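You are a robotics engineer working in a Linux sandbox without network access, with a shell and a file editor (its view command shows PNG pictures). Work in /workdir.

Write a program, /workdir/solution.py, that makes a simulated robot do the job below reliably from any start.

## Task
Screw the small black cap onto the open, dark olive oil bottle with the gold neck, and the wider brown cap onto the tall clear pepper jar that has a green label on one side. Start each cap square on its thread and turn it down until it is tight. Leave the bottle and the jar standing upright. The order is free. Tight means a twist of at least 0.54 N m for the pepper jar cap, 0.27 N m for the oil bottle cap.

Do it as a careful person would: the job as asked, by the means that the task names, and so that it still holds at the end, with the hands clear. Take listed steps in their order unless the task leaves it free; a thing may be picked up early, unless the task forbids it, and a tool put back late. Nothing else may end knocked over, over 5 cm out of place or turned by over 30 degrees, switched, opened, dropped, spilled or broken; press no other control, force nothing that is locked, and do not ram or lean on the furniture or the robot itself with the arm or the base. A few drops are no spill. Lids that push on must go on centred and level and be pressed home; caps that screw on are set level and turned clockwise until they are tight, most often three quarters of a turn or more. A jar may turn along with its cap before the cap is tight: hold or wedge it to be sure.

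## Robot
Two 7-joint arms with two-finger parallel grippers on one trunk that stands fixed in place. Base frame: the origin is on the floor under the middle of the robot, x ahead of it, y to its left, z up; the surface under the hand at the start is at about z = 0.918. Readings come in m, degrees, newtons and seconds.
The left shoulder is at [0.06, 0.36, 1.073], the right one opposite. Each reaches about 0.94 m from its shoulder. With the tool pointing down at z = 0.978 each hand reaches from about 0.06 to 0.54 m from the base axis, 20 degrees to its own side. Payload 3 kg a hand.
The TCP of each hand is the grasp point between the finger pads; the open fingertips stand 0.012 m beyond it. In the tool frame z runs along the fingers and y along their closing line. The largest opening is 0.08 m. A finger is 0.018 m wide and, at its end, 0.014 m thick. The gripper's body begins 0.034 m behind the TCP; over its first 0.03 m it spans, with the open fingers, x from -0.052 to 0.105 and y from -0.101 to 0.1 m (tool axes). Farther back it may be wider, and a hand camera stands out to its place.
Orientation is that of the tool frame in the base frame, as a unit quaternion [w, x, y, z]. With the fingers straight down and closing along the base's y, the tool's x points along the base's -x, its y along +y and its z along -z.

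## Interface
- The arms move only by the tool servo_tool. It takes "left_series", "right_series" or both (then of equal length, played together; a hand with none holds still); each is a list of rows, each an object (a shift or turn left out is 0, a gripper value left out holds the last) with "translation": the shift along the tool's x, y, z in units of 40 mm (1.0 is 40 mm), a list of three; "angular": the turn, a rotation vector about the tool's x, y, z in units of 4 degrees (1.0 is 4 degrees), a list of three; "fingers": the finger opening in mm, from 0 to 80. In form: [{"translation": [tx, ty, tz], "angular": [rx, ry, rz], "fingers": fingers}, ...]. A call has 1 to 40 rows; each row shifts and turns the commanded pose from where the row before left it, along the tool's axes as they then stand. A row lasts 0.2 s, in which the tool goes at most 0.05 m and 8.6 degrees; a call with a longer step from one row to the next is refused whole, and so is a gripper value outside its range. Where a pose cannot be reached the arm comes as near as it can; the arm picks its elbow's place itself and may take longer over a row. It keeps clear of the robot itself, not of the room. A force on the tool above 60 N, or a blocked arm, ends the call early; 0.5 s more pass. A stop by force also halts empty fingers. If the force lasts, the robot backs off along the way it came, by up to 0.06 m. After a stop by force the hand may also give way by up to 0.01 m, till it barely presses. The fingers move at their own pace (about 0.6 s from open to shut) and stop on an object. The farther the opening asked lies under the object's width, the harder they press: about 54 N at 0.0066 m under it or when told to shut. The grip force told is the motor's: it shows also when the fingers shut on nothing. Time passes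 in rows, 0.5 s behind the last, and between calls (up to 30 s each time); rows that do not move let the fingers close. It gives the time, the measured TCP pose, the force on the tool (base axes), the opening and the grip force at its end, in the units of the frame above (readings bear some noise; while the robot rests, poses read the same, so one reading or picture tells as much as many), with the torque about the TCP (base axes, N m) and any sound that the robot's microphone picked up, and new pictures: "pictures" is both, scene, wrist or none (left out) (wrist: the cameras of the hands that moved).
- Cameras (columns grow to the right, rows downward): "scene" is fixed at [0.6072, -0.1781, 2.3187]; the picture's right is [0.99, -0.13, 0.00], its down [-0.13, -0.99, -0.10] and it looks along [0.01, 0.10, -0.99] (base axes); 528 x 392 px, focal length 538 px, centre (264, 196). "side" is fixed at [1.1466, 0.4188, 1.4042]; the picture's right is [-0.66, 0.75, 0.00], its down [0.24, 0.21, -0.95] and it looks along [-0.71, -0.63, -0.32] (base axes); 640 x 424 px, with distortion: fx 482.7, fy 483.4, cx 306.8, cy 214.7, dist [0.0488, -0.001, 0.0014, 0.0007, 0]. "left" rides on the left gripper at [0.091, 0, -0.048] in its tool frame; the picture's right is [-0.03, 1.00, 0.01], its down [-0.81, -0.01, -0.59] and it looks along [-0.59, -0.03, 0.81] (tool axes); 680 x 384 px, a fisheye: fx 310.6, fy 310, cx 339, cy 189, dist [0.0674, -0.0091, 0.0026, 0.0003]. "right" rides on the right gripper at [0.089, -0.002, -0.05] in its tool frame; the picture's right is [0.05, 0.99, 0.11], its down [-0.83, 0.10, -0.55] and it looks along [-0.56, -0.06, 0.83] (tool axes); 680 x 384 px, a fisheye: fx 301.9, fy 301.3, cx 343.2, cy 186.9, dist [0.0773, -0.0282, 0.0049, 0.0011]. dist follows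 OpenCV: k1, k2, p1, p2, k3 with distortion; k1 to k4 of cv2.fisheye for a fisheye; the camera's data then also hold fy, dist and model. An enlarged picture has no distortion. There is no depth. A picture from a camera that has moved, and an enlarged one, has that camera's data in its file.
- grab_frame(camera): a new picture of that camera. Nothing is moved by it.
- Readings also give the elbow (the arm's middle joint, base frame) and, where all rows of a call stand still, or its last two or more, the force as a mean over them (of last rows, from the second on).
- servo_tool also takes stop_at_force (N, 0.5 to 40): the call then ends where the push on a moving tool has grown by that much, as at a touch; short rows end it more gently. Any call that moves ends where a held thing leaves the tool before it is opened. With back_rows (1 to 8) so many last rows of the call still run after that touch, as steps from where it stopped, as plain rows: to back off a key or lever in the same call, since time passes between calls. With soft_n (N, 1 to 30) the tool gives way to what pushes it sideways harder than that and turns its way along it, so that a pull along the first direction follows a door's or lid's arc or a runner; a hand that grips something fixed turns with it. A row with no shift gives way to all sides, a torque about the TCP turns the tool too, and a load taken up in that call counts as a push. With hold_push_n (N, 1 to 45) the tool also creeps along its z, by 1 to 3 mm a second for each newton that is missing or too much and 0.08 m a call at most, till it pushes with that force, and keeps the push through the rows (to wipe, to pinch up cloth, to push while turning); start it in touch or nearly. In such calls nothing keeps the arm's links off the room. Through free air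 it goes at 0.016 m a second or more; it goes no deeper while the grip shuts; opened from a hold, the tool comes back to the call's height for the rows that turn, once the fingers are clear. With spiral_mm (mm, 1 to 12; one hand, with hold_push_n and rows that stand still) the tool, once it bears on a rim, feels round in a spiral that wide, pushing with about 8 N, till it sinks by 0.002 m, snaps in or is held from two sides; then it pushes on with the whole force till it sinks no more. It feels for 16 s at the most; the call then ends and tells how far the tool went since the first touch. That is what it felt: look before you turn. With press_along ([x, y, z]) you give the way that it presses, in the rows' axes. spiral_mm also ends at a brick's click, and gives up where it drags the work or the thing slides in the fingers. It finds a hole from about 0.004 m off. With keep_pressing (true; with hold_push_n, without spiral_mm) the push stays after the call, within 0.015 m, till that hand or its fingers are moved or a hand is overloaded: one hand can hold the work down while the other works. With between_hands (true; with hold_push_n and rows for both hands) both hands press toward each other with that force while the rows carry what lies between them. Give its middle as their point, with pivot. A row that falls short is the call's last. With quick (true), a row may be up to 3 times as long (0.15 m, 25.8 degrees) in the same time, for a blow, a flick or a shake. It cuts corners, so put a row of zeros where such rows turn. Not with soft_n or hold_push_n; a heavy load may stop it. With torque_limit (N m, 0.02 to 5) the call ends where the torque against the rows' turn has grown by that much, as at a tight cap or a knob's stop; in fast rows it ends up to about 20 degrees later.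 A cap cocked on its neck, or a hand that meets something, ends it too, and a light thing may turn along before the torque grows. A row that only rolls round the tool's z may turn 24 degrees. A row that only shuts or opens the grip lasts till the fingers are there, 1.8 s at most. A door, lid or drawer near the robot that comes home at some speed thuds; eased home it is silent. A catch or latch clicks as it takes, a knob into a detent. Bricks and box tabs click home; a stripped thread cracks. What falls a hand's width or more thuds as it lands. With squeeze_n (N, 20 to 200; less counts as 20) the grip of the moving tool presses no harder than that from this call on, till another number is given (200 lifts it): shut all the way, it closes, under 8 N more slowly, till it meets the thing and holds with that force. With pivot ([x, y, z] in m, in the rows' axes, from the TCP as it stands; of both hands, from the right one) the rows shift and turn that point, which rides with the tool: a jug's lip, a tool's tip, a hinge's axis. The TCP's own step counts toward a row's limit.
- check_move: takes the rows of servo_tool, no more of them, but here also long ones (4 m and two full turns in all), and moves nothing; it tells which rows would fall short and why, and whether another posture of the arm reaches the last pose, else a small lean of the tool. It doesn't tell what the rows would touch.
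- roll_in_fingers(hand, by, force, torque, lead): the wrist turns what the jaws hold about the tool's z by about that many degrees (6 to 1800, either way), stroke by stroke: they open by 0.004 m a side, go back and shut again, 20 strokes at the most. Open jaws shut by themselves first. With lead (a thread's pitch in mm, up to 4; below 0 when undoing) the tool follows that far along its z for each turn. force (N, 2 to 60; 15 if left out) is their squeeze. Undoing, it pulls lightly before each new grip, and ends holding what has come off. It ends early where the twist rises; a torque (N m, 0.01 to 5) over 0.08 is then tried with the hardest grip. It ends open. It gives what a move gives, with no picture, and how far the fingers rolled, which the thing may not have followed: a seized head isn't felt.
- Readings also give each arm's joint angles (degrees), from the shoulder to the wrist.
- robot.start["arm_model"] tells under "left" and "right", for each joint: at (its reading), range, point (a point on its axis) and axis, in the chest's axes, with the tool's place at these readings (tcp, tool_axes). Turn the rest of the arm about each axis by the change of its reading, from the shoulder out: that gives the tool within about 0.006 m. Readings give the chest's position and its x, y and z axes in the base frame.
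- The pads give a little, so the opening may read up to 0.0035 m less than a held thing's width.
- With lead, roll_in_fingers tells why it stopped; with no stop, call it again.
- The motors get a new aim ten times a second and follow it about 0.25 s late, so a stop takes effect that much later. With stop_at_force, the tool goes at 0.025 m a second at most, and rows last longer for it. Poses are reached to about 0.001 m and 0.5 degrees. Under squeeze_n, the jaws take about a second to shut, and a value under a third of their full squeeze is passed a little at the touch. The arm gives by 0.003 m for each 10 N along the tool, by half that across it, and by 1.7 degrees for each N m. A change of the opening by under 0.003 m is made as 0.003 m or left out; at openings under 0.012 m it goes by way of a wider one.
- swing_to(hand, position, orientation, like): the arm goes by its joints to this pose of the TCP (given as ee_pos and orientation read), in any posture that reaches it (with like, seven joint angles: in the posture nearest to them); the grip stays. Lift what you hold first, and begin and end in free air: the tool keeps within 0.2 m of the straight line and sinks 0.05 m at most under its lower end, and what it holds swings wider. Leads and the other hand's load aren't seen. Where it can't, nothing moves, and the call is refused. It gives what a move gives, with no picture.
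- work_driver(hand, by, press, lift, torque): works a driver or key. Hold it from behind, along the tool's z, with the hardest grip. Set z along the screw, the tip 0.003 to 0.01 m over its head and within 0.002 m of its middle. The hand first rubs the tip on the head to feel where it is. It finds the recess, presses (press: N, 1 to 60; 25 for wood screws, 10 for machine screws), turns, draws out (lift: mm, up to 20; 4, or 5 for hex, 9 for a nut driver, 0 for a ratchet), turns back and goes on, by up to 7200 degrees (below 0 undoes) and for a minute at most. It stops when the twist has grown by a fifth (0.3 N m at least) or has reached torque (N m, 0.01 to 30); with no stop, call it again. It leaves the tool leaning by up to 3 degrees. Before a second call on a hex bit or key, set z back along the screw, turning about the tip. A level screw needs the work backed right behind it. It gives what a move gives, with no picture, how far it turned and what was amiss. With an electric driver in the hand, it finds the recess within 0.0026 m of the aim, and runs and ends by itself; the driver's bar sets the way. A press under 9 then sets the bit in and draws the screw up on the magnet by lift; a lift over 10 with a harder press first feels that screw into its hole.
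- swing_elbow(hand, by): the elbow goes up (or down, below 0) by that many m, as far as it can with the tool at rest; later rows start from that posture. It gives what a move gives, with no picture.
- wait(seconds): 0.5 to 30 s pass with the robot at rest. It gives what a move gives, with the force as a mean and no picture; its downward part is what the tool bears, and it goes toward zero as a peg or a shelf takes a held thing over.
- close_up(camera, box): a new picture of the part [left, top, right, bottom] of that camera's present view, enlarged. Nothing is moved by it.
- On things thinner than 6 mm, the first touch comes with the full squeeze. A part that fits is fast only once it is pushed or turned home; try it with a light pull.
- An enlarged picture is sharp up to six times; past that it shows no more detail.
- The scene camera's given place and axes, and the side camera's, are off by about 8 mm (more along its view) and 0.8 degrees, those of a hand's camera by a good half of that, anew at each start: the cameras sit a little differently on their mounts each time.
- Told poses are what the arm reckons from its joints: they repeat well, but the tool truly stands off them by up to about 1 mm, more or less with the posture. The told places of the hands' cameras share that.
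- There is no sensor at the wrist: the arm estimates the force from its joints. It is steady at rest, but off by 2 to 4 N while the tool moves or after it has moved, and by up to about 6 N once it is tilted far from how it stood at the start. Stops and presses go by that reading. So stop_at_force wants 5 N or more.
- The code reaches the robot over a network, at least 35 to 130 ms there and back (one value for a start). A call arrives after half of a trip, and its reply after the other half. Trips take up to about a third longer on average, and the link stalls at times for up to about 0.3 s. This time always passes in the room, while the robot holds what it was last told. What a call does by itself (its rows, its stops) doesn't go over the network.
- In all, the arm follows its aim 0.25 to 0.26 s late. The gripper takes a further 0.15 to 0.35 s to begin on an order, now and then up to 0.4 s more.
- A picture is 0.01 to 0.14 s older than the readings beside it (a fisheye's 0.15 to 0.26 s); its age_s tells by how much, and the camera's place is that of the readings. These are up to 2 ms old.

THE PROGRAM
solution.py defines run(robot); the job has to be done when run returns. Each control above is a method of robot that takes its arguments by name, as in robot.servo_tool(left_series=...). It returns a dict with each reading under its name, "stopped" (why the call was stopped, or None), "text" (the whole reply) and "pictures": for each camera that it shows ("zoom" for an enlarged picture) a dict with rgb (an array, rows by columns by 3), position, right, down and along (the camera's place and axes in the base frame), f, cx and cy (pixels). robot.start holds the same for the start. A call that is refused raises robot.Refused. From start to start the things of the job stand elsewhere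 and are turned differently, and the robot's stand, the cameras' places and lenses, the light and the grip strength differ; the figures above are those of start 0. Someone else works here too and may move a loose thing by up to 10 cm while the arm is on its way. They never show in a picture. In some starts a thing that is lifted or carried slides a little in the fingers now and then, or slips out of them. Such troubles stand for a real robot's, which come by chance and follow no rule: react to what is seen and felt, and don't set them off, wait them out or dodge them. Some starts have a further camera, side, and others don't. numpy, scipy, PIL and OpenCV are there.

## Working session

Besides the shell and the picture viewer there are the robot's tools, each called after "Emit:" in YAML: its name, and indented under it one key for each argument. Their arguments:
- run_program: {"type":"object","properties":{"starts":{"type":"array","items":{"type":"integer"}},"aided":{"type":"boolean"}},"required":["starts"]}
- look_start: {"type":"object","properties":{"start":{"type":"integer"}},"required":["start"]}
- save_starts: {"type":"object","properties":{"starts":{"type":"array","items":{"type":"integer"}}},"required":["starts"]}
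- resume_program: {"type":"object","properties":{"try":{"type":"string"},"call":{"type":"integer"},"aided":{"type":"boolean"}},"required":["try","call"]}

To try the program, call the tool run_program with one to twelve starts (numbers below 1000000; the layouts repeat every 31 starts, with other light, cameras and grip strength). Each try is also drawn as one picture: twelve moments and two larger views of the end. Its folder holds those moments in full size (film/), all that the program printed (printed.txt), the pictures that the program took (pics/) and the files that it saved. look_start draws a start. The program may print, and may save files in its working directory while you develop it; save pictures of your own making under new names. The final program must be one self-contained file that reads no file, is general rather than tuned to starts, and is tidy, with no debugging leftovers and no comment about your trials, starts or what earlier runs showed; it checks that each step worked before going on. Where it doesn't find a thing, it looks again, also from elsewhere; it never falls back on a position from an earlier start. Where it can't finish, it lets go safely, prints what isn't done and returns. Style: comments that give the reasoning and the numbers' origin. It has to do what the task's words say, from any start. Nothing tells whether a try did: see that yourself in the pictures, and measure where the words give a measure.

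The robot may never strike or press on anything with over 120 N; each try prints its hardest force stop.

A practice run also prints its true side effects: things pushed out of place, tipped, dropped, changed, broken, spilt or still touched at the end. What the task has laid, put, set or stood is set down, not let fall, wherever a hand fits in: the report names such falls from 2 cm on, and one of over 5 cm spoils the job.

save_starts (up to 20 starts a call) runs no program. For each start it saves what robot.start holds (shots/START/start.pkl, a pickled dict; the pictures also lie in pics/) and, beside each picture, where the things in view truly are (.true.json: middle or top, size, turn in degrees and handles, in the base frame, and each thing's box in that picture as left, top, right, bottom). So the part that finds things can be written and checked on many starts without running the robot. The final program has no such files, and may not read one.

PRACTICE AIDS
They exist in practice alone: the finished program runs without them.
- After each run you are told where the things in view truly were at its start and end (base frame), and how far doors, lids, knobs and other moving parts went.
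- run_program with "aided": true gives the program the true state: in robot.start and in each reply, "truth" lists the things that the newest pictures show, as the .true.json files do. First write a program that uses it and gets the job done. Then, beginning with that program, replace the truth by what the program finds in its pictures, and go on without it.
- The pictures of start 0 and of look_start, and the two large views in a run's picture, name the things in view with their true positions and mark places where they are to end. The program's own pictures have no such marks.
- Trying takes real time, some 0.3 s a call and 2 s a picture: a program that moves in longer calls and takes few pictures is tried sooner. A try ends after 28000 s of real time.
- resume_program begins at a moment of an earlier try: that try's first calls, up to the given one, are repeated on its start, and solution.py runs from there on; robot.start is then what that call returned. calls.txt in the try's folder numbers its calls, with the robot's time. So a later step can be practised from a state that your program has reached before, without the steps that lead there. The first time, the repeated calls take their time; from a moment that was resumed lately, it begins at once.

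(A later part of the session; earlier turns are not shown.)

```bash
cd /workdir && cat src/50_plan.py src/60_rig.py
```

```text
# ---------------------------------------------------------------------------------------------
# Planning.  A cost of 0 is a move with room to spare, about 5 one that barely goes.
# ---------------------------------------------------------------------------------------------

STAND_OFF = 0.08  # from here the whole thing is in the camera's view and the fingers are clear of it
CAP_RISE = 0.028  # caps come and go straight down and up: 18 mm of thread, and 10 mm of air
REST = np.array([-10.0, -38, 0, 102, 0, 104, -10])  # hand high and drawn back, on its own side
RESTING = {hand: body(hand, REST) for hand in HANDS}
JOINT_WEIGHT = np.array([1, 1, 0.8, 0.8, 0.4, 0.4, 0.2])  # about how far each joint moves the hand
LIFTS = SLIDE + np.array([0.005, 0.03, 0.055, 0.13])  # over nothing, caps, a board, food


class Options:
    """Ways for one arm to do a step, as columns of equal length."""

    def __init__(self, **columns):
        vars(self).update(columns)

    def __len__(self):
        return len(self.cost)

    def __getitem__(self, rows):
        return Options(**{name: column[rows] for name, column in vars(self).items()})

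    def best(self, count, per_pose=1):
        """The cheapest that are possible; only a few for each pose, so that they differ."""
        order = np.lexsort((self.cost, self.pose))
        rank = np.arange(len(order)) - np.searchsorted(self.pose[order], self.pose[order])
        kept = self[order[(rank < per_pose) & np.isfinite(self.cost[order])]]
        return kept[np.argsort(kept.cost)[:count]]


def pinch(share):
    """The cost of having only that share of a comfortable margin; under a seventh it is no go."""
    return np.where(share > 1 / 7, 1 / np.clip(share, 1 / 7, 1) - 1, np.inf)


def apart(one, other):
    """The least gap between two bodies of spheres; the first may be a batch."""
    gaps = cdist(one[0].reshape(-1, 3), other[0]) - other[1]
    return (gaps.min(1).reshape(one[0].shape[:-1]) - one[1]).min(-1)


def cheapest(entries):
    return min(entries, key=lambda entry: entry[0], default=(np.inf, None))


class Planner:
    def __init__(self, room):
        self.room = room

    def leeway(self, hand, q, gap, but=()):
        """The least clearance, as a share of 25 mm for the hand and of 50 mm for the arm.  The other
        arm is taken to be at rest; if its name is in `but`, only its shoulder counts."""
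        centres, radii = body(hand, q, gap)
        finger, of_hand = np.arange(len(radii)) < FINGER_SPHERES, FINGER_SPHERES + len(HAND_SPHERES)
        # Fingers have to come down to the caps and reach round things; they do it by feel.
        gaps = np.min([self.room.distance(centres, but, trim=0.01 * finger),
                       centres[..., 2] - self.room.counter + 0.005 + 0.02 * finger,
                       norm(centres[..., :2] - MAST) - 0.015], 0) - radii
        other = [part[[-2, -1] if OTHER[hand] in but else OUTER_SPHERES] for part in RESTING[OTHER[hand]]]
        upper_arm = norm(centres[..., :of_hand, None, :] - centres[..., None, [-4, -3], :]).min(-1) - 0.07
        stand = centres[..., :of_hand, 0] - 0.14  # the arms' feet reach this far forward
        own = np.minimum(upper_arm, stand) - radii[:of_hand]
        return np.min([np.minimum(gaps[..., :of_hand], own).min(-1) / 0.025, apart((centres, radii), other) / 0.04,
                       gaps[..., of_hand:-2].min(-1) / 0.05], 0)  # the last two, the shoulder, stay put

    def trace(self, hand, q, poses, gap, but):
        """Postures along a straight-line move through the poses, and the worst cost up to each."""
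        path, costs = [], []
        for tcp, tool in poses:
            before, (q, miss) = q, follow(hand, q, tcp, tool)
            cost = pinch(self.leeway(hand, q, gap, but)) + pinch(slack(q) / 20)
            smooth = (miss < 0.001) & (abs(q - before).max(-1) < 35)  # more: it is near a singularity
            path.append(q)
            costs.append(np.where(smooth, cost, np.inf))
        return np.stack(path, 1), np.maximum.accumulate(np.stack(costs, 1), 1)

    def grasps(self, hand, things, grips, yaws, pitches, gap, rise=0.0, but=()):
        """Ways to close on things[0], each with the posture at its stand-off (entry).  Their yaw and
        pitch are those that go with the thing upright."""
        grip, yaw, pitch, flip = (a.ravel() for a in np.meshgrid(range(len(grips)), yaws, pitches, (1, -1)))
        height, short, width = things[0].size * np.array(grips)[grip].T
        lean = Rotation.from_rotvec(np.radians(things[0].tilt) * heading(things[0].yaw + 90)).as_matrix()
        tool = lean @ tool_axes(yaw, pitch, flip)
        offset = (height[:, None] * UP - short[:, None] * heading(yaw)) @ lean.T
        spheres = (things[0].pos + offset)[:, None] + HAND_SPHERES[:, :3] @ np.swapaxes(tool, 1, 2)
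        fits = np.all([(thing.distance(spheres) > HAND_SPHERES[:, 3]).all(1) for thing in things], 0)
        fits &= (self.room.distance(spheres, things) > HAND_SPHERES[:, 3]).all(1)
        found = Options(hand=np.full(len(yaw), hand), pose=np.arange(len(yaw)), yaw=yaw, pitch=pitch, flip=flip,
                        tool=tool, offset=offset, width=width, rise=np.full(len(yaw), rise),
                        away=rise * UP - (STAND_OFF - rise) * tool[..., 2])[fits]
        index, q = postures(hand, things[0].pos + found.offset, found.tool)
        found = found[index]
        crossing = np.maximum(links(hand, q)[2] @ (0, MIRROR[hand][1], 0) + 0.1, 0)  # of the wrist
        found.q, found.cost = q, 2 * crossing + norm((q - REST) * JOINT_WEIGHT) / 250
        found.cost = found.cost + pinch(self.leeway(hand, q, gap, [*things, *but])) + pinch(slack(q) / 20)
        found = found.best(500, per_pose=4)
        tcp = things[0].pos + found.offset
        path, costs = self.trace(hand, found.q, [(tcp + share * found.away, found.tool) for share in (0.4, 1)],
                                 gap, [*things, *but])
        found.entry, found.cost = path[:, -1], found.cost + costs[:, -1] / 2
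        return found.best(500, per_pose=4)

    def cap_grasps(self, hand, things, but=()):
        """The fingertips (12 mm beyond the TCP, 9 mm to each side) stay 2.5 mm above the cap's lower
        edge.  Leaning grasps reach farther but hold less of the cap.  One that is askew has to be
        taken across its slope, where both fingers find room."""
        cap = things[0]
        yaws = cap.yaw + np.array([-20, 0, 20, 160, 180, 200]) if cap.tilt else np.arange(0, 360, 15.0)
        found = self.grasps(hand, things, [(0.016, 0, 2 * cap.radius / cap.size)], yaws, (90, 80, 70, 60, 50),
                            cap.opening, CAP_RISE, but)
        axis = cap.axes(cap.yaw)[:, 2]
        found.offset = np.outer(abs(axis @ found.tool) @ (0.009, 0, 0.012) + 0.0025, axis)
        found.cost = found.cost + (90 - found.pitch) / 30
        return found

    def vessel_grasps(self, hand, vessel, grips, pitches):
        yaws = vessel.yaw + np.arange(0, 360, 90) if vessel.square else np.arange(0, 360, 15.0)
        return self.grasps(hand, vessel.parts(), grips, yaws, pitches, 0.08)

    def capping(self, vessel):
        """Cost, and the pick and the seat; they lean alike, so that the cap stays level."""
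        pairs = []
        for hand in HANDS:
            picks = self.cap_grasps(hand, [vessel.cap])
            with vessel.imagined(vessel.pos, vessel.yaw, capped=True):
                seats = self.cap_grasps(hand, [vessel.cap, vessel])
            total = np.where((picks.pitch * picks.flip)[:, None] == seats.pitch * seats.flip,
                             picks.cost[:, None] + seats.cost, np.inf)
            if total.size:
                pick, seat = np.unravel_index(total.argmin(), total.shape)
                pairs.append((total.min(), (picks[pick], seats[seat])))
        return cheapest(pairs)

    def retrieving(self, vessel):
        """Cost, and the pick that takes the cap off the mouth that it has fallen onto."""
        return cheapest((pick.cost, pick) for hand in HANDS for pick in self.cap_grasps(hand, [vessel.cap, vessel]))

    def placing(self, things):
        """Cost and the pose in which the hand that has the cap things[0] brings it, level, to its pos."""
        held = things[0].grasp
        found = self.cap_grasps(held.hand, things)
        return cheapest((grasp.cost, grasp) for grasp in found[found.pitch * found.flip == held.pitch * held.flip])

    def laying(self, cap):
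        """Move the held cap's pos to the nearest free spot that it can be laid at; gives the pose."""
        room = self.room
        free = np.minimum(room.bare, room.distance(room.cells, [cap]) - 0.04) > cap.radius + 0.02
        rating = np.where(free, norm(room.cells - cap.pos), np.inf)
        while rating.min() < 0.5:
            cap.pos = room.cells.reshape(-1, 3)[rating.argmin()]
            cost, grasp = self.placing([cap])
            if cost < 4:
                return grasp
            rating[norm(room.cells - cap.pos) < 0.06] = np.inf
        raise Trouble(f"no room to lay the {cap.name} down")

    def strokes(self, hand, vessel):
        """Grasps on the seated cap, each with the stroke (in steps of 20 degrees) that pays best."""
        things = [vessel.cap, vessel]
        found = self.cap_grasps(hand, things, [OTHER[hand]]).best(300, per_pose=2)
        turns = np.arange(20.0, 121, 20)
        poses = [(vessel.cap.pos + found.offset, tool_axes(found.yaw - turn, found.pitch, found.flip))
                 for turn in turns]
        found.path, costs = self.trace(hand, found.q, poses, vessel.cap.opening, things + [OTHER[hand]])
        costs = costs + 60 / turns
        found.stroke, found.cost = turns[costs.argmin(1)], found.cost + costs.min(1)
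        return found.best(60)

    def holds(self, hand, vessel):
        return self.vessel_grasps(hand, vessel, vessel.body_grips, (5, 15, 25)).best(30)

    def steadying(self, hand, vessel, other):
        """Cost, and the hold that keeps clear of the other arm as it stands."""
        return cheapest((hold.cost + pinch(apart(body(hand, hold.q), other) / 0.03), hold)
                        for hold in self.holds(hand, vessel))

    def tightening(self, vessel):
        """Cost, and the hold and the strokes that go together without the arms meeting."""
        pairs = []
        for hand in HANDS:
            holds = self.holds(hand, vessel)
            turns = self.strokes(OTHER[hand], vessel) if len(holds) else []
            if not len(turns):
                continue
            swept = body(OTHER[hand], np.hstack([turns.entry[:, None], turns.q[:, None], turns.path]),
                         vessel.cap.opening)
            used = np.arange(-1, turns.path.shape[1] + 1) * 20 <= turns.stroke[:, None]
            for hold in holds:
                if hold.cost + turns.cost[0] < cheapest(pairs)[0]:
                    gaps = np.where(used, apart(swept, body(hand, hold.q)), 1).min(1)
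                    total = hold.cost + turns.cost + pinch(gaps / 0.03)
                    pairs.append((total.min(), (hold, turns[total.argmin()])))
        return cheapest(pairs)

    def work(self, vessel, to_beat=np.inf):
        """The cost of what is left to do on the vessel where it stands."""
        if vessel.cap.tilt:
            return self.retrieving(vessel)[0]
        cost = 0 if vessel.capped else self.capping(vessel)[0]
        with vessel.imagined(vessel.pos, vessel.yaw, capped=True):
            return cost if vessel.tight or cost >= to_beat else cost + self.tightening(vessel)[0]

    def lifts(self, vessel):
        """Grasps to carry the vessel by; hung from its neck it keeps itself upright."""
        found = {hand: self.vessel_grasps(hand, vessel, vessel.lifting_grips(), (90, 75, 60, 45, 30, 15, 5))
                 for hand in HANDS}
        for grasps in found.values():
            grasps.cost = grasps.cost + 2 * (grasps.offset[:, 2] < 0.16)
        return {hand: grasps.best(200, per_pose=3) for hand, grasps in found.items() if len(grasps)}

    def carrying(self, vessel, lifts, way, lift, yaws):
        """Cost, and the grasp that takes the vessel along the way and leaves it at one of those
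        yaws; with none given, it turns about as the arm does."""
        best = []
        for hand, found in lifts.items():
            swing = np.diff(bearing(way[[0, -1]] - SHOULDER * MIRROR[hand]))
            turns = wrap(np.subtract(yaws, vessel.yaw) if yaws else swing + (0, -40, 40))
            found = found[np.tile(np.arange(len(found)), len(turns))]
            found.turn = np.repeat(turns, len(found) // len(turns))
            poses = carried(found, way, lift)
            end, tool = poses[-1][0] - lift * UP, poses[-1][1]
            poses += [(end - back * tool[..., 2], tool) for back in (0, 0.4 * STAND_OFF, STAND_OFF)]
            path, costs = self.trace(hand, found.q, poses, 0.08, vessel.parts())
            found.exit, total = path[:, -1], found.cost / 2 + costs[:, -1] + abs(found.turn) / 200
            best.append((total.min(), found[total.argmin()]))
        return cheapest(best)

    def moving(self, vessel, wish, to_beat=np.inf):
        """Cost (with the work there) and the carry to one of the free cells that `wish` rates lowest."""
        room, lifts, best, work = self.room, self.lifts(vessel), (to_beat, None), {}
        free = np.minimum(room.bare + 0.01, room.distance(room.cells, vessel.parts())) > vessel.radius + 0.02
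        for lift in LIFTS if lifts else ():
            toll, way = room.ways(vessel, lift)
            rating = np.where(free & (toll < 1000), wish + toll, np.inf)
            for _ in range(20):
                cell = np.unravel_index(rating.argmin(), rating.shape)
                place = room.cells[cell]
                fixed = 4 + 30 * lift + toll[cell] / 2  # 4 for the risk of any carrying, there and back
                if rating[cell] == np.inf or fixed + 2 > best[0]:
                    break
                rating[norm(room.cells - place) < 0.045] = np.inf
                for turn in (0, -30, 30) if vessel.square else (0,):
                    if (cell, turn) not in work:
                        with vessel.imagined(place, vessel.yaw + turn, vessel.capped):
                            work[cell, turn] = self.work(vessel, best[0] - fixed - 1)
                    if fixed + work[cell, turn] < best[0]:
                        yaws = [vessel.yaw + turn] if vessel.square else None
                        cost, grasp = self.carrying(vessel, lifts, way(place), lift, yaws)
                        best = cheapest([best, (fixed + work[cell, turn] + cost, (grasp, way(place), lift))])
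                if best[0] < fixed + 4:  # no other spot could be much better
                    return best
        return best

    def fetching(self, vessel):
        """Cost of finishing the vessel, and the carry to a better spot (None: it can stay)."""
        here = self.work(vessel)
        if here < 7 or vessel.cap.tilt:
            return here, None
        # One hand has to point down there (0.72 m at most), the other sideways (0.9 m); the palms
        # need 0.15 m all round, and so does the hand that fetches the cap.
        cells = self.room.cells
        near, far = np.sort([norm((cells - SHOULDER * MIRROR[hand])[..., :2]) for hand in HANDS], 0)
        lacks = [near - 0.66, far - 0.8, 0.45 - cells[..., 0], 0.13 - norm(cells - vessel.cap.pos),
                 0.19 - self.room.distance(cells + 0.17 * UP, vessel.parts())]
        return self.moving(vessel, 20 * np.maximum(lacks, 0).sum(0), here)

    def parking(self, vessel, other):
        """Cost and the carry that takes a finished vessel well out of the other one's way."""
        cells = self.room.cells
        lacks = [0.35 - norm(cells - place) for place in (other.pos, other.cap.pos)]
        return self.moving(vessel, 20 * np.maximum(lacks, 0).sum(0))

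    def returning(self, vessel):
        """Cost and the carry home.  That is the tight end, so the carry is planned from there and
        turned round.  Where room is short there, it takes some of the 5 cm and 30 degrees allowed."""
        (home, yaw), now, now_yaw, best = vessel.home, vessel.pos, vessel.yaw, []
        for off, turn in ((0.015, 0), (0.03, 0), (0.03, -15), (0.03, 15)):
            places = home + off * np.vstack([(0, 0, 0), unit(now - home), heading(np.arange(0, 360, 30.0))])
            gaps = self.room.distance(places + 0.015 * UP, vessel.parts(), trim=0.01) - vessel.radius
            for number in dict.fromkeys((np.minimum(gaps, 0.04).argmax(), 0, 1)):
                if gaps[number] < 0.003 or cheapest(best)[0] < 3 + 200 * (off - 0.015):
                    continue
                with vessel.imagined(places[number], yaw + turn, vessel.capped):
                    lifts = self.lifts(vessel)
                    for lift in LIFTS:
                        toll, way = self.room.ways(vessel, lift, now)
                        fixed = 30 * lift + toll[self.room.cell(now)] / 2
                        if fixed < min(500, cheapest(best)[0]):
                            cost, grasp = self.carrying(vessel, lifts, way(now), lift, [now_yaw])
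                            best.append((fixed + cost, (grasp, way(now)[::-1], lift)))
        cost, carry = cheapest(best)
        if cost < np.inf:
            grasp = carry[0]
            grasp.yaw, grasp.turn, grasp.entry = grasp.yaw + grasp.turn, -grasp.turn, grasp.exit
            grasp.offset, grasp.away = (turned(v, UP, -grasp.turn) for v in (grasp.offset, grasp.away))
            grasp.tool = tool_axes(grasp.yaw, grasp.pitch, grasp.flip)
        return cost, carry

    def route(self, hand, start, goal, gap, other, held):
        """Postures between which the arm can swing straight (in its joints) from start to goal:
        the cheapest chain through random postures, with steps checked only when they are wanted."""
        def margin(q):
            shares = [self.leeway(hand, q, gap, held + [OTHER[hand]]), apart(body(hand, q, gap), other) / 0.03]
            shares += [(self.room.distance(tool_pose(hand, q)[0], held) - cap.radius) / 0.025 for cap in held]
            return np.min(shares, 0)

        def cost(q):
            share = margin(q) + excuse * np.maximum(1 - norm((q - start) * JOINT_WEIGHT) / 15, 0)
            return pinch(share) + np.maximum(2 - share, 0)

        excuse = max(0.3 - margin(start[None])[0], 0)  # the arm may leave a place that is too tight
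        random = np.random.default_rng(0)
        for spread in (15, 35, 25):
            mix = random.dirichlet((0.5, 0.5, 0.5), 1500) @ np.array([start, goal, REST])
            nodes = np.clip(mix + random.normal(0, spread, mix.shape) * random.random((1500, 1)), LOW + 8, HIGH - 8)
            nodes = np.vstack([start, goal, nodes[cost(nodes) < 1][:150]])
            length = cdist(nodes * JOINT_WEIGHT, nodes * JOINT_WEIGHT)
            tolls = np.full(length.shape, np.nan)
            for guess in 1.6 * 1.01 ** np.arange(500):  # for unchecked steps; it grows, so the search ends
                total, before = dijkstra(10 + length * np.where(np.isnan(tolls), guess, tolls), indices=0,
                                         return_predecessors=True)
                if total[1] == np.inf:
                    break
                chain = [1]
                while chain[0]:
                    chain.insert(0, before[chain[0]])
                fresh = [(a, b) for a, b in zip(chain, chain[1:]) if np.isnan(tolls[a, b])]
                if not fresh:
                    return nodes[chain]
                for a, b in fresh:
                    between = np.linspace(nodes[a], nodes[b], 4 + int(length[a, b] / 1.2))[1:-1]
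                    tolls[a, b] = tolls[b, a] = 1 + 3 * cost(between).mean()
        raise Trouble(f"no clear way for the {hand} arm")


def carried(grasp, way, lift):
    """Poses of a hand that raises what it grasps and takes it along the way, turning it evenly."""
    count = max(len(way), 2 + int(np.max(abs(grasp.turn)) / 12))
    poses = []
    for share in np.linspace(0, 1, count):
        place = interp1d(np.linspace(0, 1, len(way)), way, axis=0)(share) + lift * UP
        poses.append((place + turned(grasp.offset, UP, share * grasp.turn),
                      tool_axes(grasp.yaw + share * grasp.turn, grasp.pitch, grasp.flip)))
    return poses


# ---------------------------------------------------------------------------------------------
# The robot
# ---------------------------------------------------------------------------------------------

class Rig:
    """The robot's controls in terms of poses in the room, with its latest readings."""

    def __init__(self, robot):
        self.robot, self.now = robot, dict(robot.start)
        self.mounts = {hand: np.zeros(6) for hand in HANDS}

    def call(self, control, **arguments):
        try:
            self.now.update(getattr(self.robot, control)(**arguments))
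        except self.robot.Refused as refusal:
            raise Trouble(f"{control} was refused: {refusal}") from refusal
        return self.now["stopped"]

    def read(self, hand, name):
        return np.array(self.now[f"{hand}_{name}"], float)

    def pose(self, hand):
        return self.read(hand, "ee_pos"), Rotation.from_quat(np.roll(self.read(hand, "orientation"), -1)).as_matrix()

    def body(self, hand):
        return body(hand, self.read(hand, "joint angles"), self.read(hand, "finger_gap"))

    def twist(self, hand, axis):
        """The torque between this hand and the other, about the upright through the point `axis`."""
        own, other = (self.read(arm, "torque") + np.cross(self.read(arm, "ee_pos") - axis, self.read(arm, "ft_force"))
                      for arm in (hand, OTHER[hand]))
        return (own - other)[2] / 2

    def view(self, hand, arms):
        """The hand's newest picture, without the parts that those arms cover."""
        view = View(self.now["pictures"][hand], hand, self.pose(hand))
        view.remount(self.mounts[hand])
        for arm in arms:
            view.hide(*self.body(arm))
        return view

    def fresh_view(self, hand):
        self.call("wait", seconds=0.5)  # a picture is up to 0.26 s old: it must be of the arm at rest
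        self.call("grab_frame", camera=hand)
        return self.view(hand, [hand])

    @staticmethod
    def row_count(start, end, step, turn):
        angle = np.degrees(Rotation.from_matrix(start[1].T @ end[1]).magnitude())
        return 1 + int(max(norm(end[0] - start[0]) / step, angle / turn))

    @staticmethod
    def rows(start, end, count):
        """servo_tool's rows (40 mm and 4 degrees a unit, in tool axes) for one straight move."""
        turn = Rotation.from_matrix(start[1].T @ end[1]).as_rotvec() / count
        return [{"translation": ((end[0] - start[0]) @ start[1] @ Rotation.from_rotvec(k * turn).as_matrix()
                                 / count / 0.04).tolist(),
                 "angular": (np.degrees(turn) / 4).tolist()} for k in range(count)]

    def move(self, hand, *poses, step=0.015, turn=6.0, **stops):
        """Go straight through the poses, by so much a row; tells whether one of `stops` ended it."""
        rows = []
        for leg in zip((self.pose(hand),) + poses, poses):
            rows += self.rows(*leg, self.row_count(*leg, step, turn))
        for first in range(0, len(rows), 40):
            if self.call("servo_tool", **{f"{hand}_series": rows[first:first + 40]}, **stops):
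                if stops:
                    return True
                raise Trouble(f"the {hand} arm was stopped: {self.now['stopped']}")
        if norm(self.pose(hand)[0] - poses[-1][0]) > 0.01:
            raise Trouble(f"the {hand} arm fell short")
        return False

    def shift(self, hand, by, **options):
        tcp, tool = self.pose(hand)
        return self.move(hand, (tcp + by, tool), **options)

    def swing(self, hand, route):
        """In legs short enough that swing_to has no need to leave the straight way in the joints."""
        for start, end in zip(route, route[1:]):
            stations = np.linspace(start, end, 2 + int(norm((end - start) * JOINT_WEIGHT) / 35))
            for before, q in zip(stations, stations[1:]):
                tcp, tool = tool_pose(hand, q)
                try:
                    self.call("swing_to", hand=hand, position=tcp.tolist(), like=q.tolist(),
                              orientation=np.roll(Rotation.from_matrix(tool).as_quat(), 1).tolist())
                except Trouble:  # refused: the same way by rows, with the elbow left to the robot
                    self.move(hand, *zip(*tool_pose(hand, np.linspace(before, q, 6)[1:])))
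                if self.now["stopped"]:
                    raise Trouble(f"the {hand} arm was stopped: {self.now['stopped']}")

    def fingers(self, hand, opening):
        self.call("servo_tool", **{f"{hand}_series": [{"fingers": 1000 * opening}]})

    def holds(self, hand, width):
        """The pads give 3.5 mm, and the jar's two widths are 4 mm either side of their mean."""
        return abs(self.read(hand, "finger_gap") - width) < 0.008 and self.read(hand, "gripper_force") > 10
```

```bash
cd /workdir && cat src/30_camera.py src/35_things.py
```

```text
# ---------------------------------------------------------------------------------------------
# Cameras
# ---------------------------------------------------------------------------------------------

class View:
    """One picture of a hand's fisheye camera, with the poses of the camera and of the hand."""

    def __init__(self, picture, hand, hand_pose):
        self.hand, self.hand_pose = hand, hand_pose
        self.rgb = np.ascontiguousarray(picture["rgb"], np.uint8)
        self.size = np.array(self.rgb.shape[1::-1])
        self.focal = np.array([picture["f"], picture.get("fy", picture["f"])], float)
        self.centre = np.array([picture["cx"], picture["cy"]]) - 0.5  # as a pixel index
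        self.fisheye = list(map(float, picture["dist"]))
        axes = np.array([picture["right"], picture["down"], picture["along"]], float).T
        self.told = np.array(picture["position"], float), Rotation.from_matrix(axes).as_matrix()
        self.pos, self.axes = self.told
        # The picture without its grain; the fourth channel is 0 where the robot hides the room.
        self.soft = cv2.GaussianBlur(np.float32(np.dstack([self.rgb, np.ones(self.rgb.shape[:2])])), (0, 0), 0.7)
        self.free = self.soft[..., 3]

    def remount(self, mount):
        """Correct the told pose by a shift (m) and a turn (rad), both in the camera's axes."""
        pos, axes = self.told
        self.pos = pos + axes @ mount[:3]
        self.axes = axes @ Rotation.from_rotvec(mount[3:]).as_matrix()

    def in_tool_frame(self):
        """The same picture with the hand as the world, and nothing hidden."""
        view, (tcp, tool) = copy.deepcopy(self), self.hand_pose
        view.pos, view.axes, view.soft[..., 3] = (self.pos - tcp) @ tool, tool.T @ self.axes, 1
        return view

    def project(self, points):
        kind = points.dtype.type  # single precision stays single: it is three times as fast
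        x, y, z = np.tensordot(kind(self.axes), points - kind(self.pos), (0, -1))
        r = np.sqrt(x * x + y * y + 1e-14)
        t = np.minimum(np.arctan2(r, z), 1.5)
        k, t2 = self.fisheye, t * t
        scale = t / r * (1 + t2 * (k[0] + t2 * (k[1] + t2 * (k[2] + t2 * k[3]))))
        (fx, fy), (cx, cy) = self.focal.tolist(), self.centre.tolist()
        return np.stack([x * scale * fx + cx, y * scale * fy + cy], -1)

    def local_rays(self, pixels):
        flat = (np.asarray(pixels, float) - self.centre) / self.focal
        if flat.size:
            flat = cv2.fisheye.undistortPoints(flat.reshape(-1, 1, 2), np.eye(3),
                                               np.array(self.fisheye)).reshape(flat.shape)
        return unit(vec(flat[..., 0], flat[..., 1], 1))

    def rays(self, pixels):
        return self.local_rays(pixels) @ self.axes.T

    def hide(self, centres, radii):
        """Mark what the robot's spheres cover, and the fisheye's dark corners, as unseen."""
        step = 4
        rows, cols = np.mgrid[0:self.size[1]:step, 0:self.size[0]:step] + (step - 1) / 2
        rays = self.rays(vec(cols, rows))
        to = centres - self.pos
        apart = norm(to) > radii + 0.015  # leaves out the spheres of the camera's own housing
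        edge = np.sqrt(dot(to, to)[apart] - radii[apart] ** 2)
        free = (rays @ to[apart].T < edge).all(-1) & (rays @ self.axes[:, 2] > np.cos(0.98))
        self.free *= cv2.resize(free.astype(np.float32), tuple(map(int, self.size)))


def sample(image, pixels):
    """Bilinear values of a float image at any array of pixels; 0 outside of it."""
    flat = np.asarray(pixels, np.float32).reshape(-1, 2)
    padded = np.pad(flat, ((0, 1024 - len(flat) % 1024), (0, 0))).reshape(-1, 1024, 2)
    values = cv2.remap(image, padded, None, cv2.INTER_LINEAR)
    return values.reshape(-1, *image.shape[2:])[:len(flat)].reshape(pixels.shape[:-1] + image.shape[2:])


# ---------------------------------------------------------------------------------------------
# The four things.  Their nominal measures were taken with the hand cameras and the jaws; how large
# they truly are is measured against those.  An outline is an array of edge pieces, each with four
# vectors: its place, its direction, the way to its inside, and the mix of red, green and blue that
# is higher inside than outside.
# ---------------------------------------------------------------------------------------------

GRID = vec(*np.mgrid[-3:4, -3:4].reshape(2, -1), 0)
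THREAD = 270  # degrees from a thread's start to its end: the task's three quarters of a turn
LEAD = 0.0036 / 360  # how far the caps sink for each degree
SLIDE = 0.022  # room that is left under a load, in case it slides: the length of a finger's pad
DARK, WHITE, GOLD, GREEN = np.array([(-1, -1, -1), (1, 1, 1), (3, 1, -3), (-4, 2.5, -1)]) / 3


def pieces(place, direction, inward, tint):
    return np.stack(np.broadcast_arrays(place, direction, inward, tint), -2).reshape(-1, 4, 3)


def line(start, end, inward, tint, count):
    start, end = np.array(start, float), np.array(end, float)
    return pieces(start + (end - start) * (np.arange(count)[:, None] + 0.5) / count,
                  unit(end - start), inward, tint)


def section(x, y, corner, count):
    """Points evenly round a rounded rectangle (or circle), and the outward normals there."""
    out = heading(np.linspace(0.25, 360.25, 721))
    points = corner * out + np.sign(out) * (x - corner, y - corner, 0)
    run = np.r_[0, np.cumsum(norm(np.diff(points, axis=0)))]
    even = interp1d(run, np.c_[points, out], axis=0)(np.linspace(0, run[-1], count, endpoint=False))
    return even[:, :3], even[:, 3:]


def ring(eye, shape, height, inward, tint, rim=True):
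    """A section with its inside above (1) or below (-1).  A rim is an outline where just one of
    its two faces is turned to the eye; a painted line shows on the near side."""
    points, out = shape
    facing = dot(unit((eye - points) * (1, 1, 0)), out)
    near_side = (eye[2] - height) * inward > 0 or not rim
    return pieces(points + height * UP, vec(-out[:, 1], out[:, 0], 0), inward * UP - rim * out,
                  tint)[facing > 0.1 if near_side else facing < -0.1]


def flanks(eye, shape, low, high, tint, count):
    """The two upright lines along which the eye grazes a prism."""
    points, out = shape
    aside = wrap(bearing(eye - points) - bearing(eye))
    return np.vstack([line(points[i] + low * UP, points[i] + high * UP, -out[i], tint, count)
                      for i in (aside.argmin(), aside.argmax())])


def past(outline, eye, radius, *heights):
    """The pieces that level discs of that radius, on the axis at those heights, do not hide."""
    for height in heights:
        place = outline[:, 0]
        share = (height - place[:, 2]) / (eye[2] - place[:, 2])
        through = place + share[:, None] * (eye - place)
        outline = outline[(abs(share - 0.5) >= 0.5) | (norm(through[:, :2]) > radius)]
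    return outline


class Thing:
    """pos is the middle of its foot (None: not found); its axis leans by tilt toward its yaw."""
    square = False
    tilt = 0
    any_contrast = 0  # what an edge counts for that is not of the expected colours
    doubts = 0  # looks that failed although it had not moved

    def __init__(self, name, *solids):
        """Each solid is a prism from the foot up: half its x, half its y, corner radius, top."""
        self.name, self.solids = name, solids
        self.pos, self.yaw = None, 0.0
        self.resize(1.0)

    def resize(self, size):
        (x, y, corner, _), self.size = self.solids[0], size
        self.radius, self.height = size * (np.hypot(x - corner, y - corner) + corner), size * self.solids[-1][3]

    def put(self, pos, yaw):
        self.pos, self.yaw = pos, yaw

    def axes(self, yaw):
        return Rotation.from_euler("yz", (self.tilt, yaw), degrees=True).as_matrix()

    def shows_yaw(self):
        return self.square or self.tilt > 0

    def distance(self, points):
        to = (points - self.pos) @ self.axes(self.yaw) / self.size
        gaps = []
        for x, y, corner, top in self.solids:
            side = norm(np.maximum(abs(to[..., :2]) - (x, y) + corner, 0)) - corner
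            end = abs(to[..., 2] - top / 2) - top / 2
            gaps.append(np.hypot(np.maximum(side, 0), np.maximum(end, 0)))
        return self.size * np.min(gaps, 0)

    def in_view(self, view, pos, yaw):
        """The outline in the room, as `view` would see it with the thing at that place."""
        spin = self.axes(yaw)
        eye = (view.pos - pos) @ spin / self.size
        outline = self.outline(eye)
        outline = outline[abs(dot(unit(eye - outline[:, 0]), outline[:, 1])) < 0.98]  # else seen end on
        place, direction, inward = np.moveaxis(outline[:, :3] @ spin.T, 1, 0)
        place = pos + self.size * place
        across = unit(np.cross(place - view.pos, direction))
        return place, direction, across * np.sign(dot(across, inward))[:, None], outline[:, 3]

    def shown(self, view):
        """The share of its outline that is in the picture and not hidden."""
        return sample(view.soft, view.project(self.in_view(view, self.pos, self.yaw)[0]))[:, 3].mean()

    def search(self, views, seeds):
        """The best few places near the seeds, by the contrast across the outline there."""
        shifts, tried = 0.005 * GRID, []
        for seed, yaw in itertools.product(seeds, np.arange(0.0, 360, 12) if self.shows_yaw() else [self.yaw]):
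            score = 0
            for view in views:
                place, _, across, tint = self.in_view(view, seed, yaw)
                inner, outer = (sample(view.soft, view.project(place + side * across + shifts[:, None]))
                                for side in (0.004, -0.004))
                contrast = dot(np.log((inner[..., :3] + 30) / (outer[..., :3] + 30)), tint)
                score = score + (np.tanh(contrast / 0.2) * inner[..., 3] * outer[..., 3]).mean(1)
            tried.append((score.max(), seed + shifts[score.argmax()], yaw))
        return [entry[1:] for entry in sorted(tried, key=lambda entry: -entry[0])[:4]]

    def edges(self, view, pos, yaw, span):
        """Outline points, rays to the strongest fitting edge within `span` of each, and the
        outline's direction; also the size of a pixel there, and how many points are in sight."""
        place, direction, across, tint = self.in_view(view, pos, yaw)
        pixel = norm(place - view.pos) / view.focal[0]
        steps = np.linspace(-1, 1, 41)
        reach = np.maximum(span, 3 * pixel)[:, None]
        probes = place[:, None] + (steps * reach)[..., None] * across[:, None]
        half = (np.maximum(0.7 * pixel[:, None], reach / 20) * across)[:, None]
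        inner, outer = (sum(sample(view.soft, view.project(probes + side * half + along * direction[:, None]))
                            for along in (-0.0005, 0, 0.0005)) / 3 for side in (1, -1))
        seen = np.minimum(inner, outer)[..., 3].min(1) > 0.5
        change = (inner - outer)[..., :3]
        rise = np.maximum(dot(change, tint[:, None]), self.any_contrast * norm(change))
        top = (rise * (1 - 0.5 * steps ** 2))[:, 1:-1].argmax(1) + 1
        before, peak, after = (rise[np.arange(len(top)), top + k] for k in (-1, 0, 1))
        found = seen & (peak > 2.5) & (abs(steps[top]) < 0.9)  # 2.5 grey levels are above the grain
        offset = steps[top] + 0.05 * np.clip((after - before) / (2 * abs(2 * peak - before - after) + 1e-6), -2, 2)
        rays = unit(place + offset[:, None] * reach * across - view.pos)
        return place[found], rays[found], direction[found], pixel[found], seen.sum()

    def fit(self, views, pos, yaw, z_spread):
        """Move the outline onto the pictures' edges: place, yaw and the share of it that fits.  That
        is taken from the best third of the views, since other things may hide it in the rest."""
        z = pos[2]
        for span in (0.006, 0.004, 0.002, 0.0015):
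            found = [self.edges(view, pos, yaw, span) for view in views]
            place, rays, direction, pixel = (np.concatenate(part) for part in list(zip(*found))[:4])
            if len(place) < 8:
                return pos, yaw, 0.0
            owner = np.repeat(range(len(views)), [len(f[0]) for f in found])
            eyes = np.array([view.pos for view in views])[owner]
            normal = unit(np.cross(rays, direction)) / np.hypot(0.5 * pixel, span / 6)[:, None]

            def misses(change):
                moved = turned(place - pos, UP, self.shows_yaw() * change[3]) + pos + change[:3]
                return dot(moved - eyes, normal)

            def costs(change):
                miss = misses(change)  # Cauchy's loss, so that foreign edges hardly pull
                return np.r_[np.sign(miss) * np.sqrt(np.log1p(miss ** 2)),
                             change / (0.01, 0.01, 0.01, 15), (pos[2] + change[2] - z) / z_spread]

            change = least_squares(costs, np.zeros(4), x_scale=(1e-3, 1e-3, 1e-3, 1)).x
            fitting = abs(misses(change)) < 2
            pos, yaw = pos + change[:3], yaw + self.shows_yaw() * change[3]
        shares = np.bincount(owner, fitting, len(views)) / [f[4] + 5 for f in found]
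        best = np.sort(shares)[len(views) * 2 // 3:]
        return pos, yaw, best.mean() - self.any_contrast / 5  # that lets more fit by chance

    def risen(self, view, pos, rises):
        """Its place, if it is either still at pos or higher by one of `rises`.  In one picture a
        small rise looks like a shift to the side, which is much less likely: a millimetre of that
        counts as 0.06 of the outline.  If in doubt, it has stayed."""
        fits = [self.fit([view], pos + rise * UP, self.yaw, 0.002 if rise else 0.0003) for rise in (0, *rises)]
        scores = [share - 60 * norm((place - pos)[:2]) for place, _, share in fits]
        return fits[np.argmax(scores) if max(scores) > scores[0] + 0.1 else 0][0]

    def locate(self, views, seeds, z_spread):
        """The best fit near the seeds; a square thing is then tried with each of its sides forward."""
        def best(starts):
            return max((self.fit(views, *start, z_spread) for start in starts), key=lambda fit: fit[2])

        pos, yaw, _ = best(self.search(views, seeds))
        return best((pos, yaw + turn) for turn in range(0, 360, 90 if self.square else 360))


class Cap(Thing):
    any_contrast = 0.4  # a lit side, or dark wood behind it, turns the contrast round
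    grasp = hangs = None  # while it is in a hand: how it was picked, and its foot in tool axes
    suspect = False  # whether it may be upside down, which its outline does not tell

    def __init__(self, name, radius, height):
        super().__init__(name, (radius, radius, radius, height))
        # Both edges are rounded off, so their outlines lie a little inside the wall's.
        self.wall, self.edge = (section(r, r, r, 36) for r in (radius, 0.975 * radius))
        self.opening = min(2 * radius + 0.024, 0.08)  # of the fingers, to come and go

    def sphere(self, pos):
        return pos[None] + self.height / 2 * UP, np.array([np.hypot(self.radius, self.height / 2)])

    def locate_askew(self, views, mouth):
        """The best fit if it has fallen onto that mouth; it takes on the tilt of that fit."""
        fits = {}
        for self.tilt in range(15, 61, 5):
            fits[self.tilt] = self.locate(views, [mouth, mouth - self.height / 2 * UP], 0.01)
        self.tilt = max(fits, key=lambda tilt: fits[tilt][2])
        return fits[self.tilt]

    def outline(self, eye):
        top = self.height / self.size
        return np.vstack([ring(eye, self.edge, 0, 1, DARK), ring(eye, self.edge, top - 0.0005, -1, DARK),
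                          flanks(eye, self.wall, 0, top, DARK, 5)])


class Vessel(Thing):
    """seat is the height of the cap's lower edge once it sits on the thread, twist what the task
    calls tight (N m).  A grip is (height, how far the TCP stays short of the axis, width).  If it is
    roomy, its cap is so much wider than its neck that it can hang askew on it."""
    home = None  # the place and yaw that it has to end at
    capped = tight = False
    wound = 0.0  # by how much its cap has been turned since it was set on
    failures = 0

    def at_home(self):
        """Within the task's 5 cm and 30 degrees, less what the measuring may be off by."""
        return norm(self.pos - self.home[0]) < 0.04 and abs(wrap(self.yaw - self.home[1])) < 22

    def gauge(self, views, pos, yaw):
        """Size it and its cap by the outline that fits best with its foot at pos.  That is known to
        2 mm, so finer steps than 2 percent, or a change that gains little, would only add noise."""
        shares = {}
        for percent in range(-8, 9, 2):
            self.resize(1 + percent / 100)
            shares[self.size] = self.fit(views, pos, yaw, 1e-5)[2] + 0.08 * (percent == 0)
        for thing in (self, self.cap):
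            thing.resize(max(shares, key=shares.get))

    def parts(self):
        return [self, self.cap] if self.capped else [self]

    def lifting_grips(self):
        """A cap bears the vessel only once it is screwed down."""
        top = [self.cap_grip] if self.tight else [] if self.capped else [self.mouth_grip]
        return top + self.neck_grips + self.body_grips[-1:]

    def cap_offset(self):
        return self.size * (self.seat - self.tight * THREAD * LEAD) * UP

    def put(self, pos, yaw):
        self.pos, self.yaw = pos, yaw
        if self.capped:
            self.cap.pos = pos + self.cap_offset()

    def outline(self, eye):
        own = self.bare_outline(eye)
        if not self.capped:
            return own
        offset, (radius, _, _, height) = self.cap_offset() / self.size, self.cap.solids[0]
        cap = self.cap.outline(eye - offset)
        cap[:, 0] += offset
        own = own[own[:, 0, 2] < self.seat - 0.005]
        return np.vstack([past(own, eye, radius + 0.001, offset[2], offset[2] + height), cap])

    @contextmanager
    def imagined(self, pos, yaw, capped):
        """For planning: as if it stood there."""
        truly = self.pos, self.yaw, self.capped, self.cap.pos
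        self.capped = capped
        self.put(pos, yaw)
        try:
            yield
        finally:
            self.pos, self.yaw, self.capped, self.cap.pos = truly


class Bottle(Vessel):
    seat, twist, square, roomy = 0.2305, 0.27, False, False
    body_grips = [(height, 0.003, 0.052) for height in (0.11, 0.135)]
    neck_grips, mouth_grip, cap_grip = [(0.208, 0, 0.0266)], (0.234, 0, 0.026), (0.24, 0, 0.0304)
    body, band, finish = (section(r, r, r, 72) for r in (0.0248, 0.0135, 0.0123))

    def __init__(self):
        super().__init__("oil bottle", (0.026, 0.026, 0.026, 0.16), (0.02, 0.02, 0.02, 0.178),
                         (0.0133, 0.0133, 0.0133, 0.243))
        self.cap = Cap("black cap", 0.0152, 0.019)

    def bare_outline(self, eye):
        """Black body and finish, and the gold band between them; from right above, just the lip."""
        if unit(eye - self.height * UP)[2] > 0.96:
            return ring(eye, self.band, 0.239, -1, DARK)[::2]
        return np.vstack([
            ring(eye, self.body, 0, 1, DARK)[::6], flanks(eye, self.body, 0.005, 0.14, DARK, 6),
            ring(eye, self.band, 0.1927, 1, GOLD, rim=False)[::2],
            ring(eye, self.band, 0.2272, -1, GOLD, rim=False)[::2], flanks(eye, self.band, 0.193, 0.227, GOLD, 6),
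            flanks(eye, self.finish, 0.228, 0.243, DARK, 4), ring(eye, self.finish, 0.243, -1, DARK)[::4]])


class Jar(Vessel):
    seat, twist, square, roomy = 0.179, 0.54, True, True
    body_grips = [(height, short, 0.068) for height in (0.105, 0.13) for short in (0.009, 0.015)]
    neck_grips, mouth_grip, cap_grip = [], (0.187, 0, 0.045), (0.192, 0, 0.0615)
    glass, corns = section(0.0303, 0.0345, 0.0125, 144), section(0.0285, 0.0315, 0.015, 24)
    shoulder = section(0.0293, 0.0325, 0.0175, 32)
    # Half the width, y at the sides and in the middle, lower and upper edge, colour.
    green, white = (0.027, -0.0314, -0.0356, 0.0315, 0.136, GREEN), (0.0182, 0.036, 0.036, 0.03, 0.13, WHITE)

    def __init__(self):
        super().__init__("pepper jar", (0.032, 0.036, 0.012, 0.162), (0.022, 0.025, 0.012, 0.197))
        self.cap = Cap("brown cap", 0.0312, 0.024)

    def bare_outline(self, eye):
        """The glass, which is a little darker than what is behind it, most of all at the shoulder
        from above; the peppercorns in it; the green label; and, from its front, the white one."""
        parts = [flanks(eye, self.glass, 0.02, 0.15, DARK, 8), ring(eye, self.glass, 0.001, 1, DARK)[::7],
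                 ring(eye, self.corns, 0.0173, -1, DARK)]
        if unit(eye - 0.166 * UP)[2] > 0.6:
            parts.append(ring(eye, self.shoulder, 0.166, -1, DARK))
        for x, y_side, y, low, high, tint in [self.green] + [self.white] * int(eye[1] > 0.04):
            if abs(eye[1] - y) > 0.12 * norm(eye - 0.08 * UP):  # else it is seen edge on
                parts += [line((s * x, y_side, low), (s * x, y_side, high), (-s, 0, 0), tint, 8) for s in (1, -1)]
                parts += [line((-0.016, y, z), (0.016, y, z), s * UP, tint, 6) for z, s in ((low, 1), (high, -1))]
        outline = np.vstack(parts)
        for x, _, y, low, high, _ in (self.green, self.white):  # they hide what is behind them
            place = outline[:, 0]
            share = (y - place[:, 1]) / (eye[1] - place[:, 1])
            through = place + share[:, None] * (eye - place) - (0, y, (low + high) / 2)
            behind = (abs(share - 0.5) < 0.5) & (abs(y - place[:, 1]) > 0.005)
            outline = outline[~(behind & (abs(through) < (x + 0.001, 1, (high - low) / 2 + 0.003)).all(1))]
        return outline


def seeds_for(thing, points, counter):
    """Places where the room's edge points cluster like the thing's upper part, with none above."""
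    heights = points[:, 2] - counter
    grid = np.mgrid[0.2:1.1:0.005, -0.8:0.8:0.005].reshape(2, -1).T

    def count(low, high, radius):
        layer = points[(low < heights) & (heights < high), :2]
        return cKDTree(layer).query_ball_point(grid, radius, return_length=True)

    low, top = 0.6 * thing.height - 0.02, thing.height + 0.015
    score = count(low, top, thing.radius + 0.005) / (
        count(low, top, thing.radius + 0.02) + 3 * count(top + 0.01, 1, 0.8 * thing.radius) + 60)
    seeds = []
    for _ in range(8):
        seeds.append(np.r_[grid[score.argmax()], counter])
        score[norm(grid - seeds[-1][:2]) < 0.025] = 0
    return seeds
```

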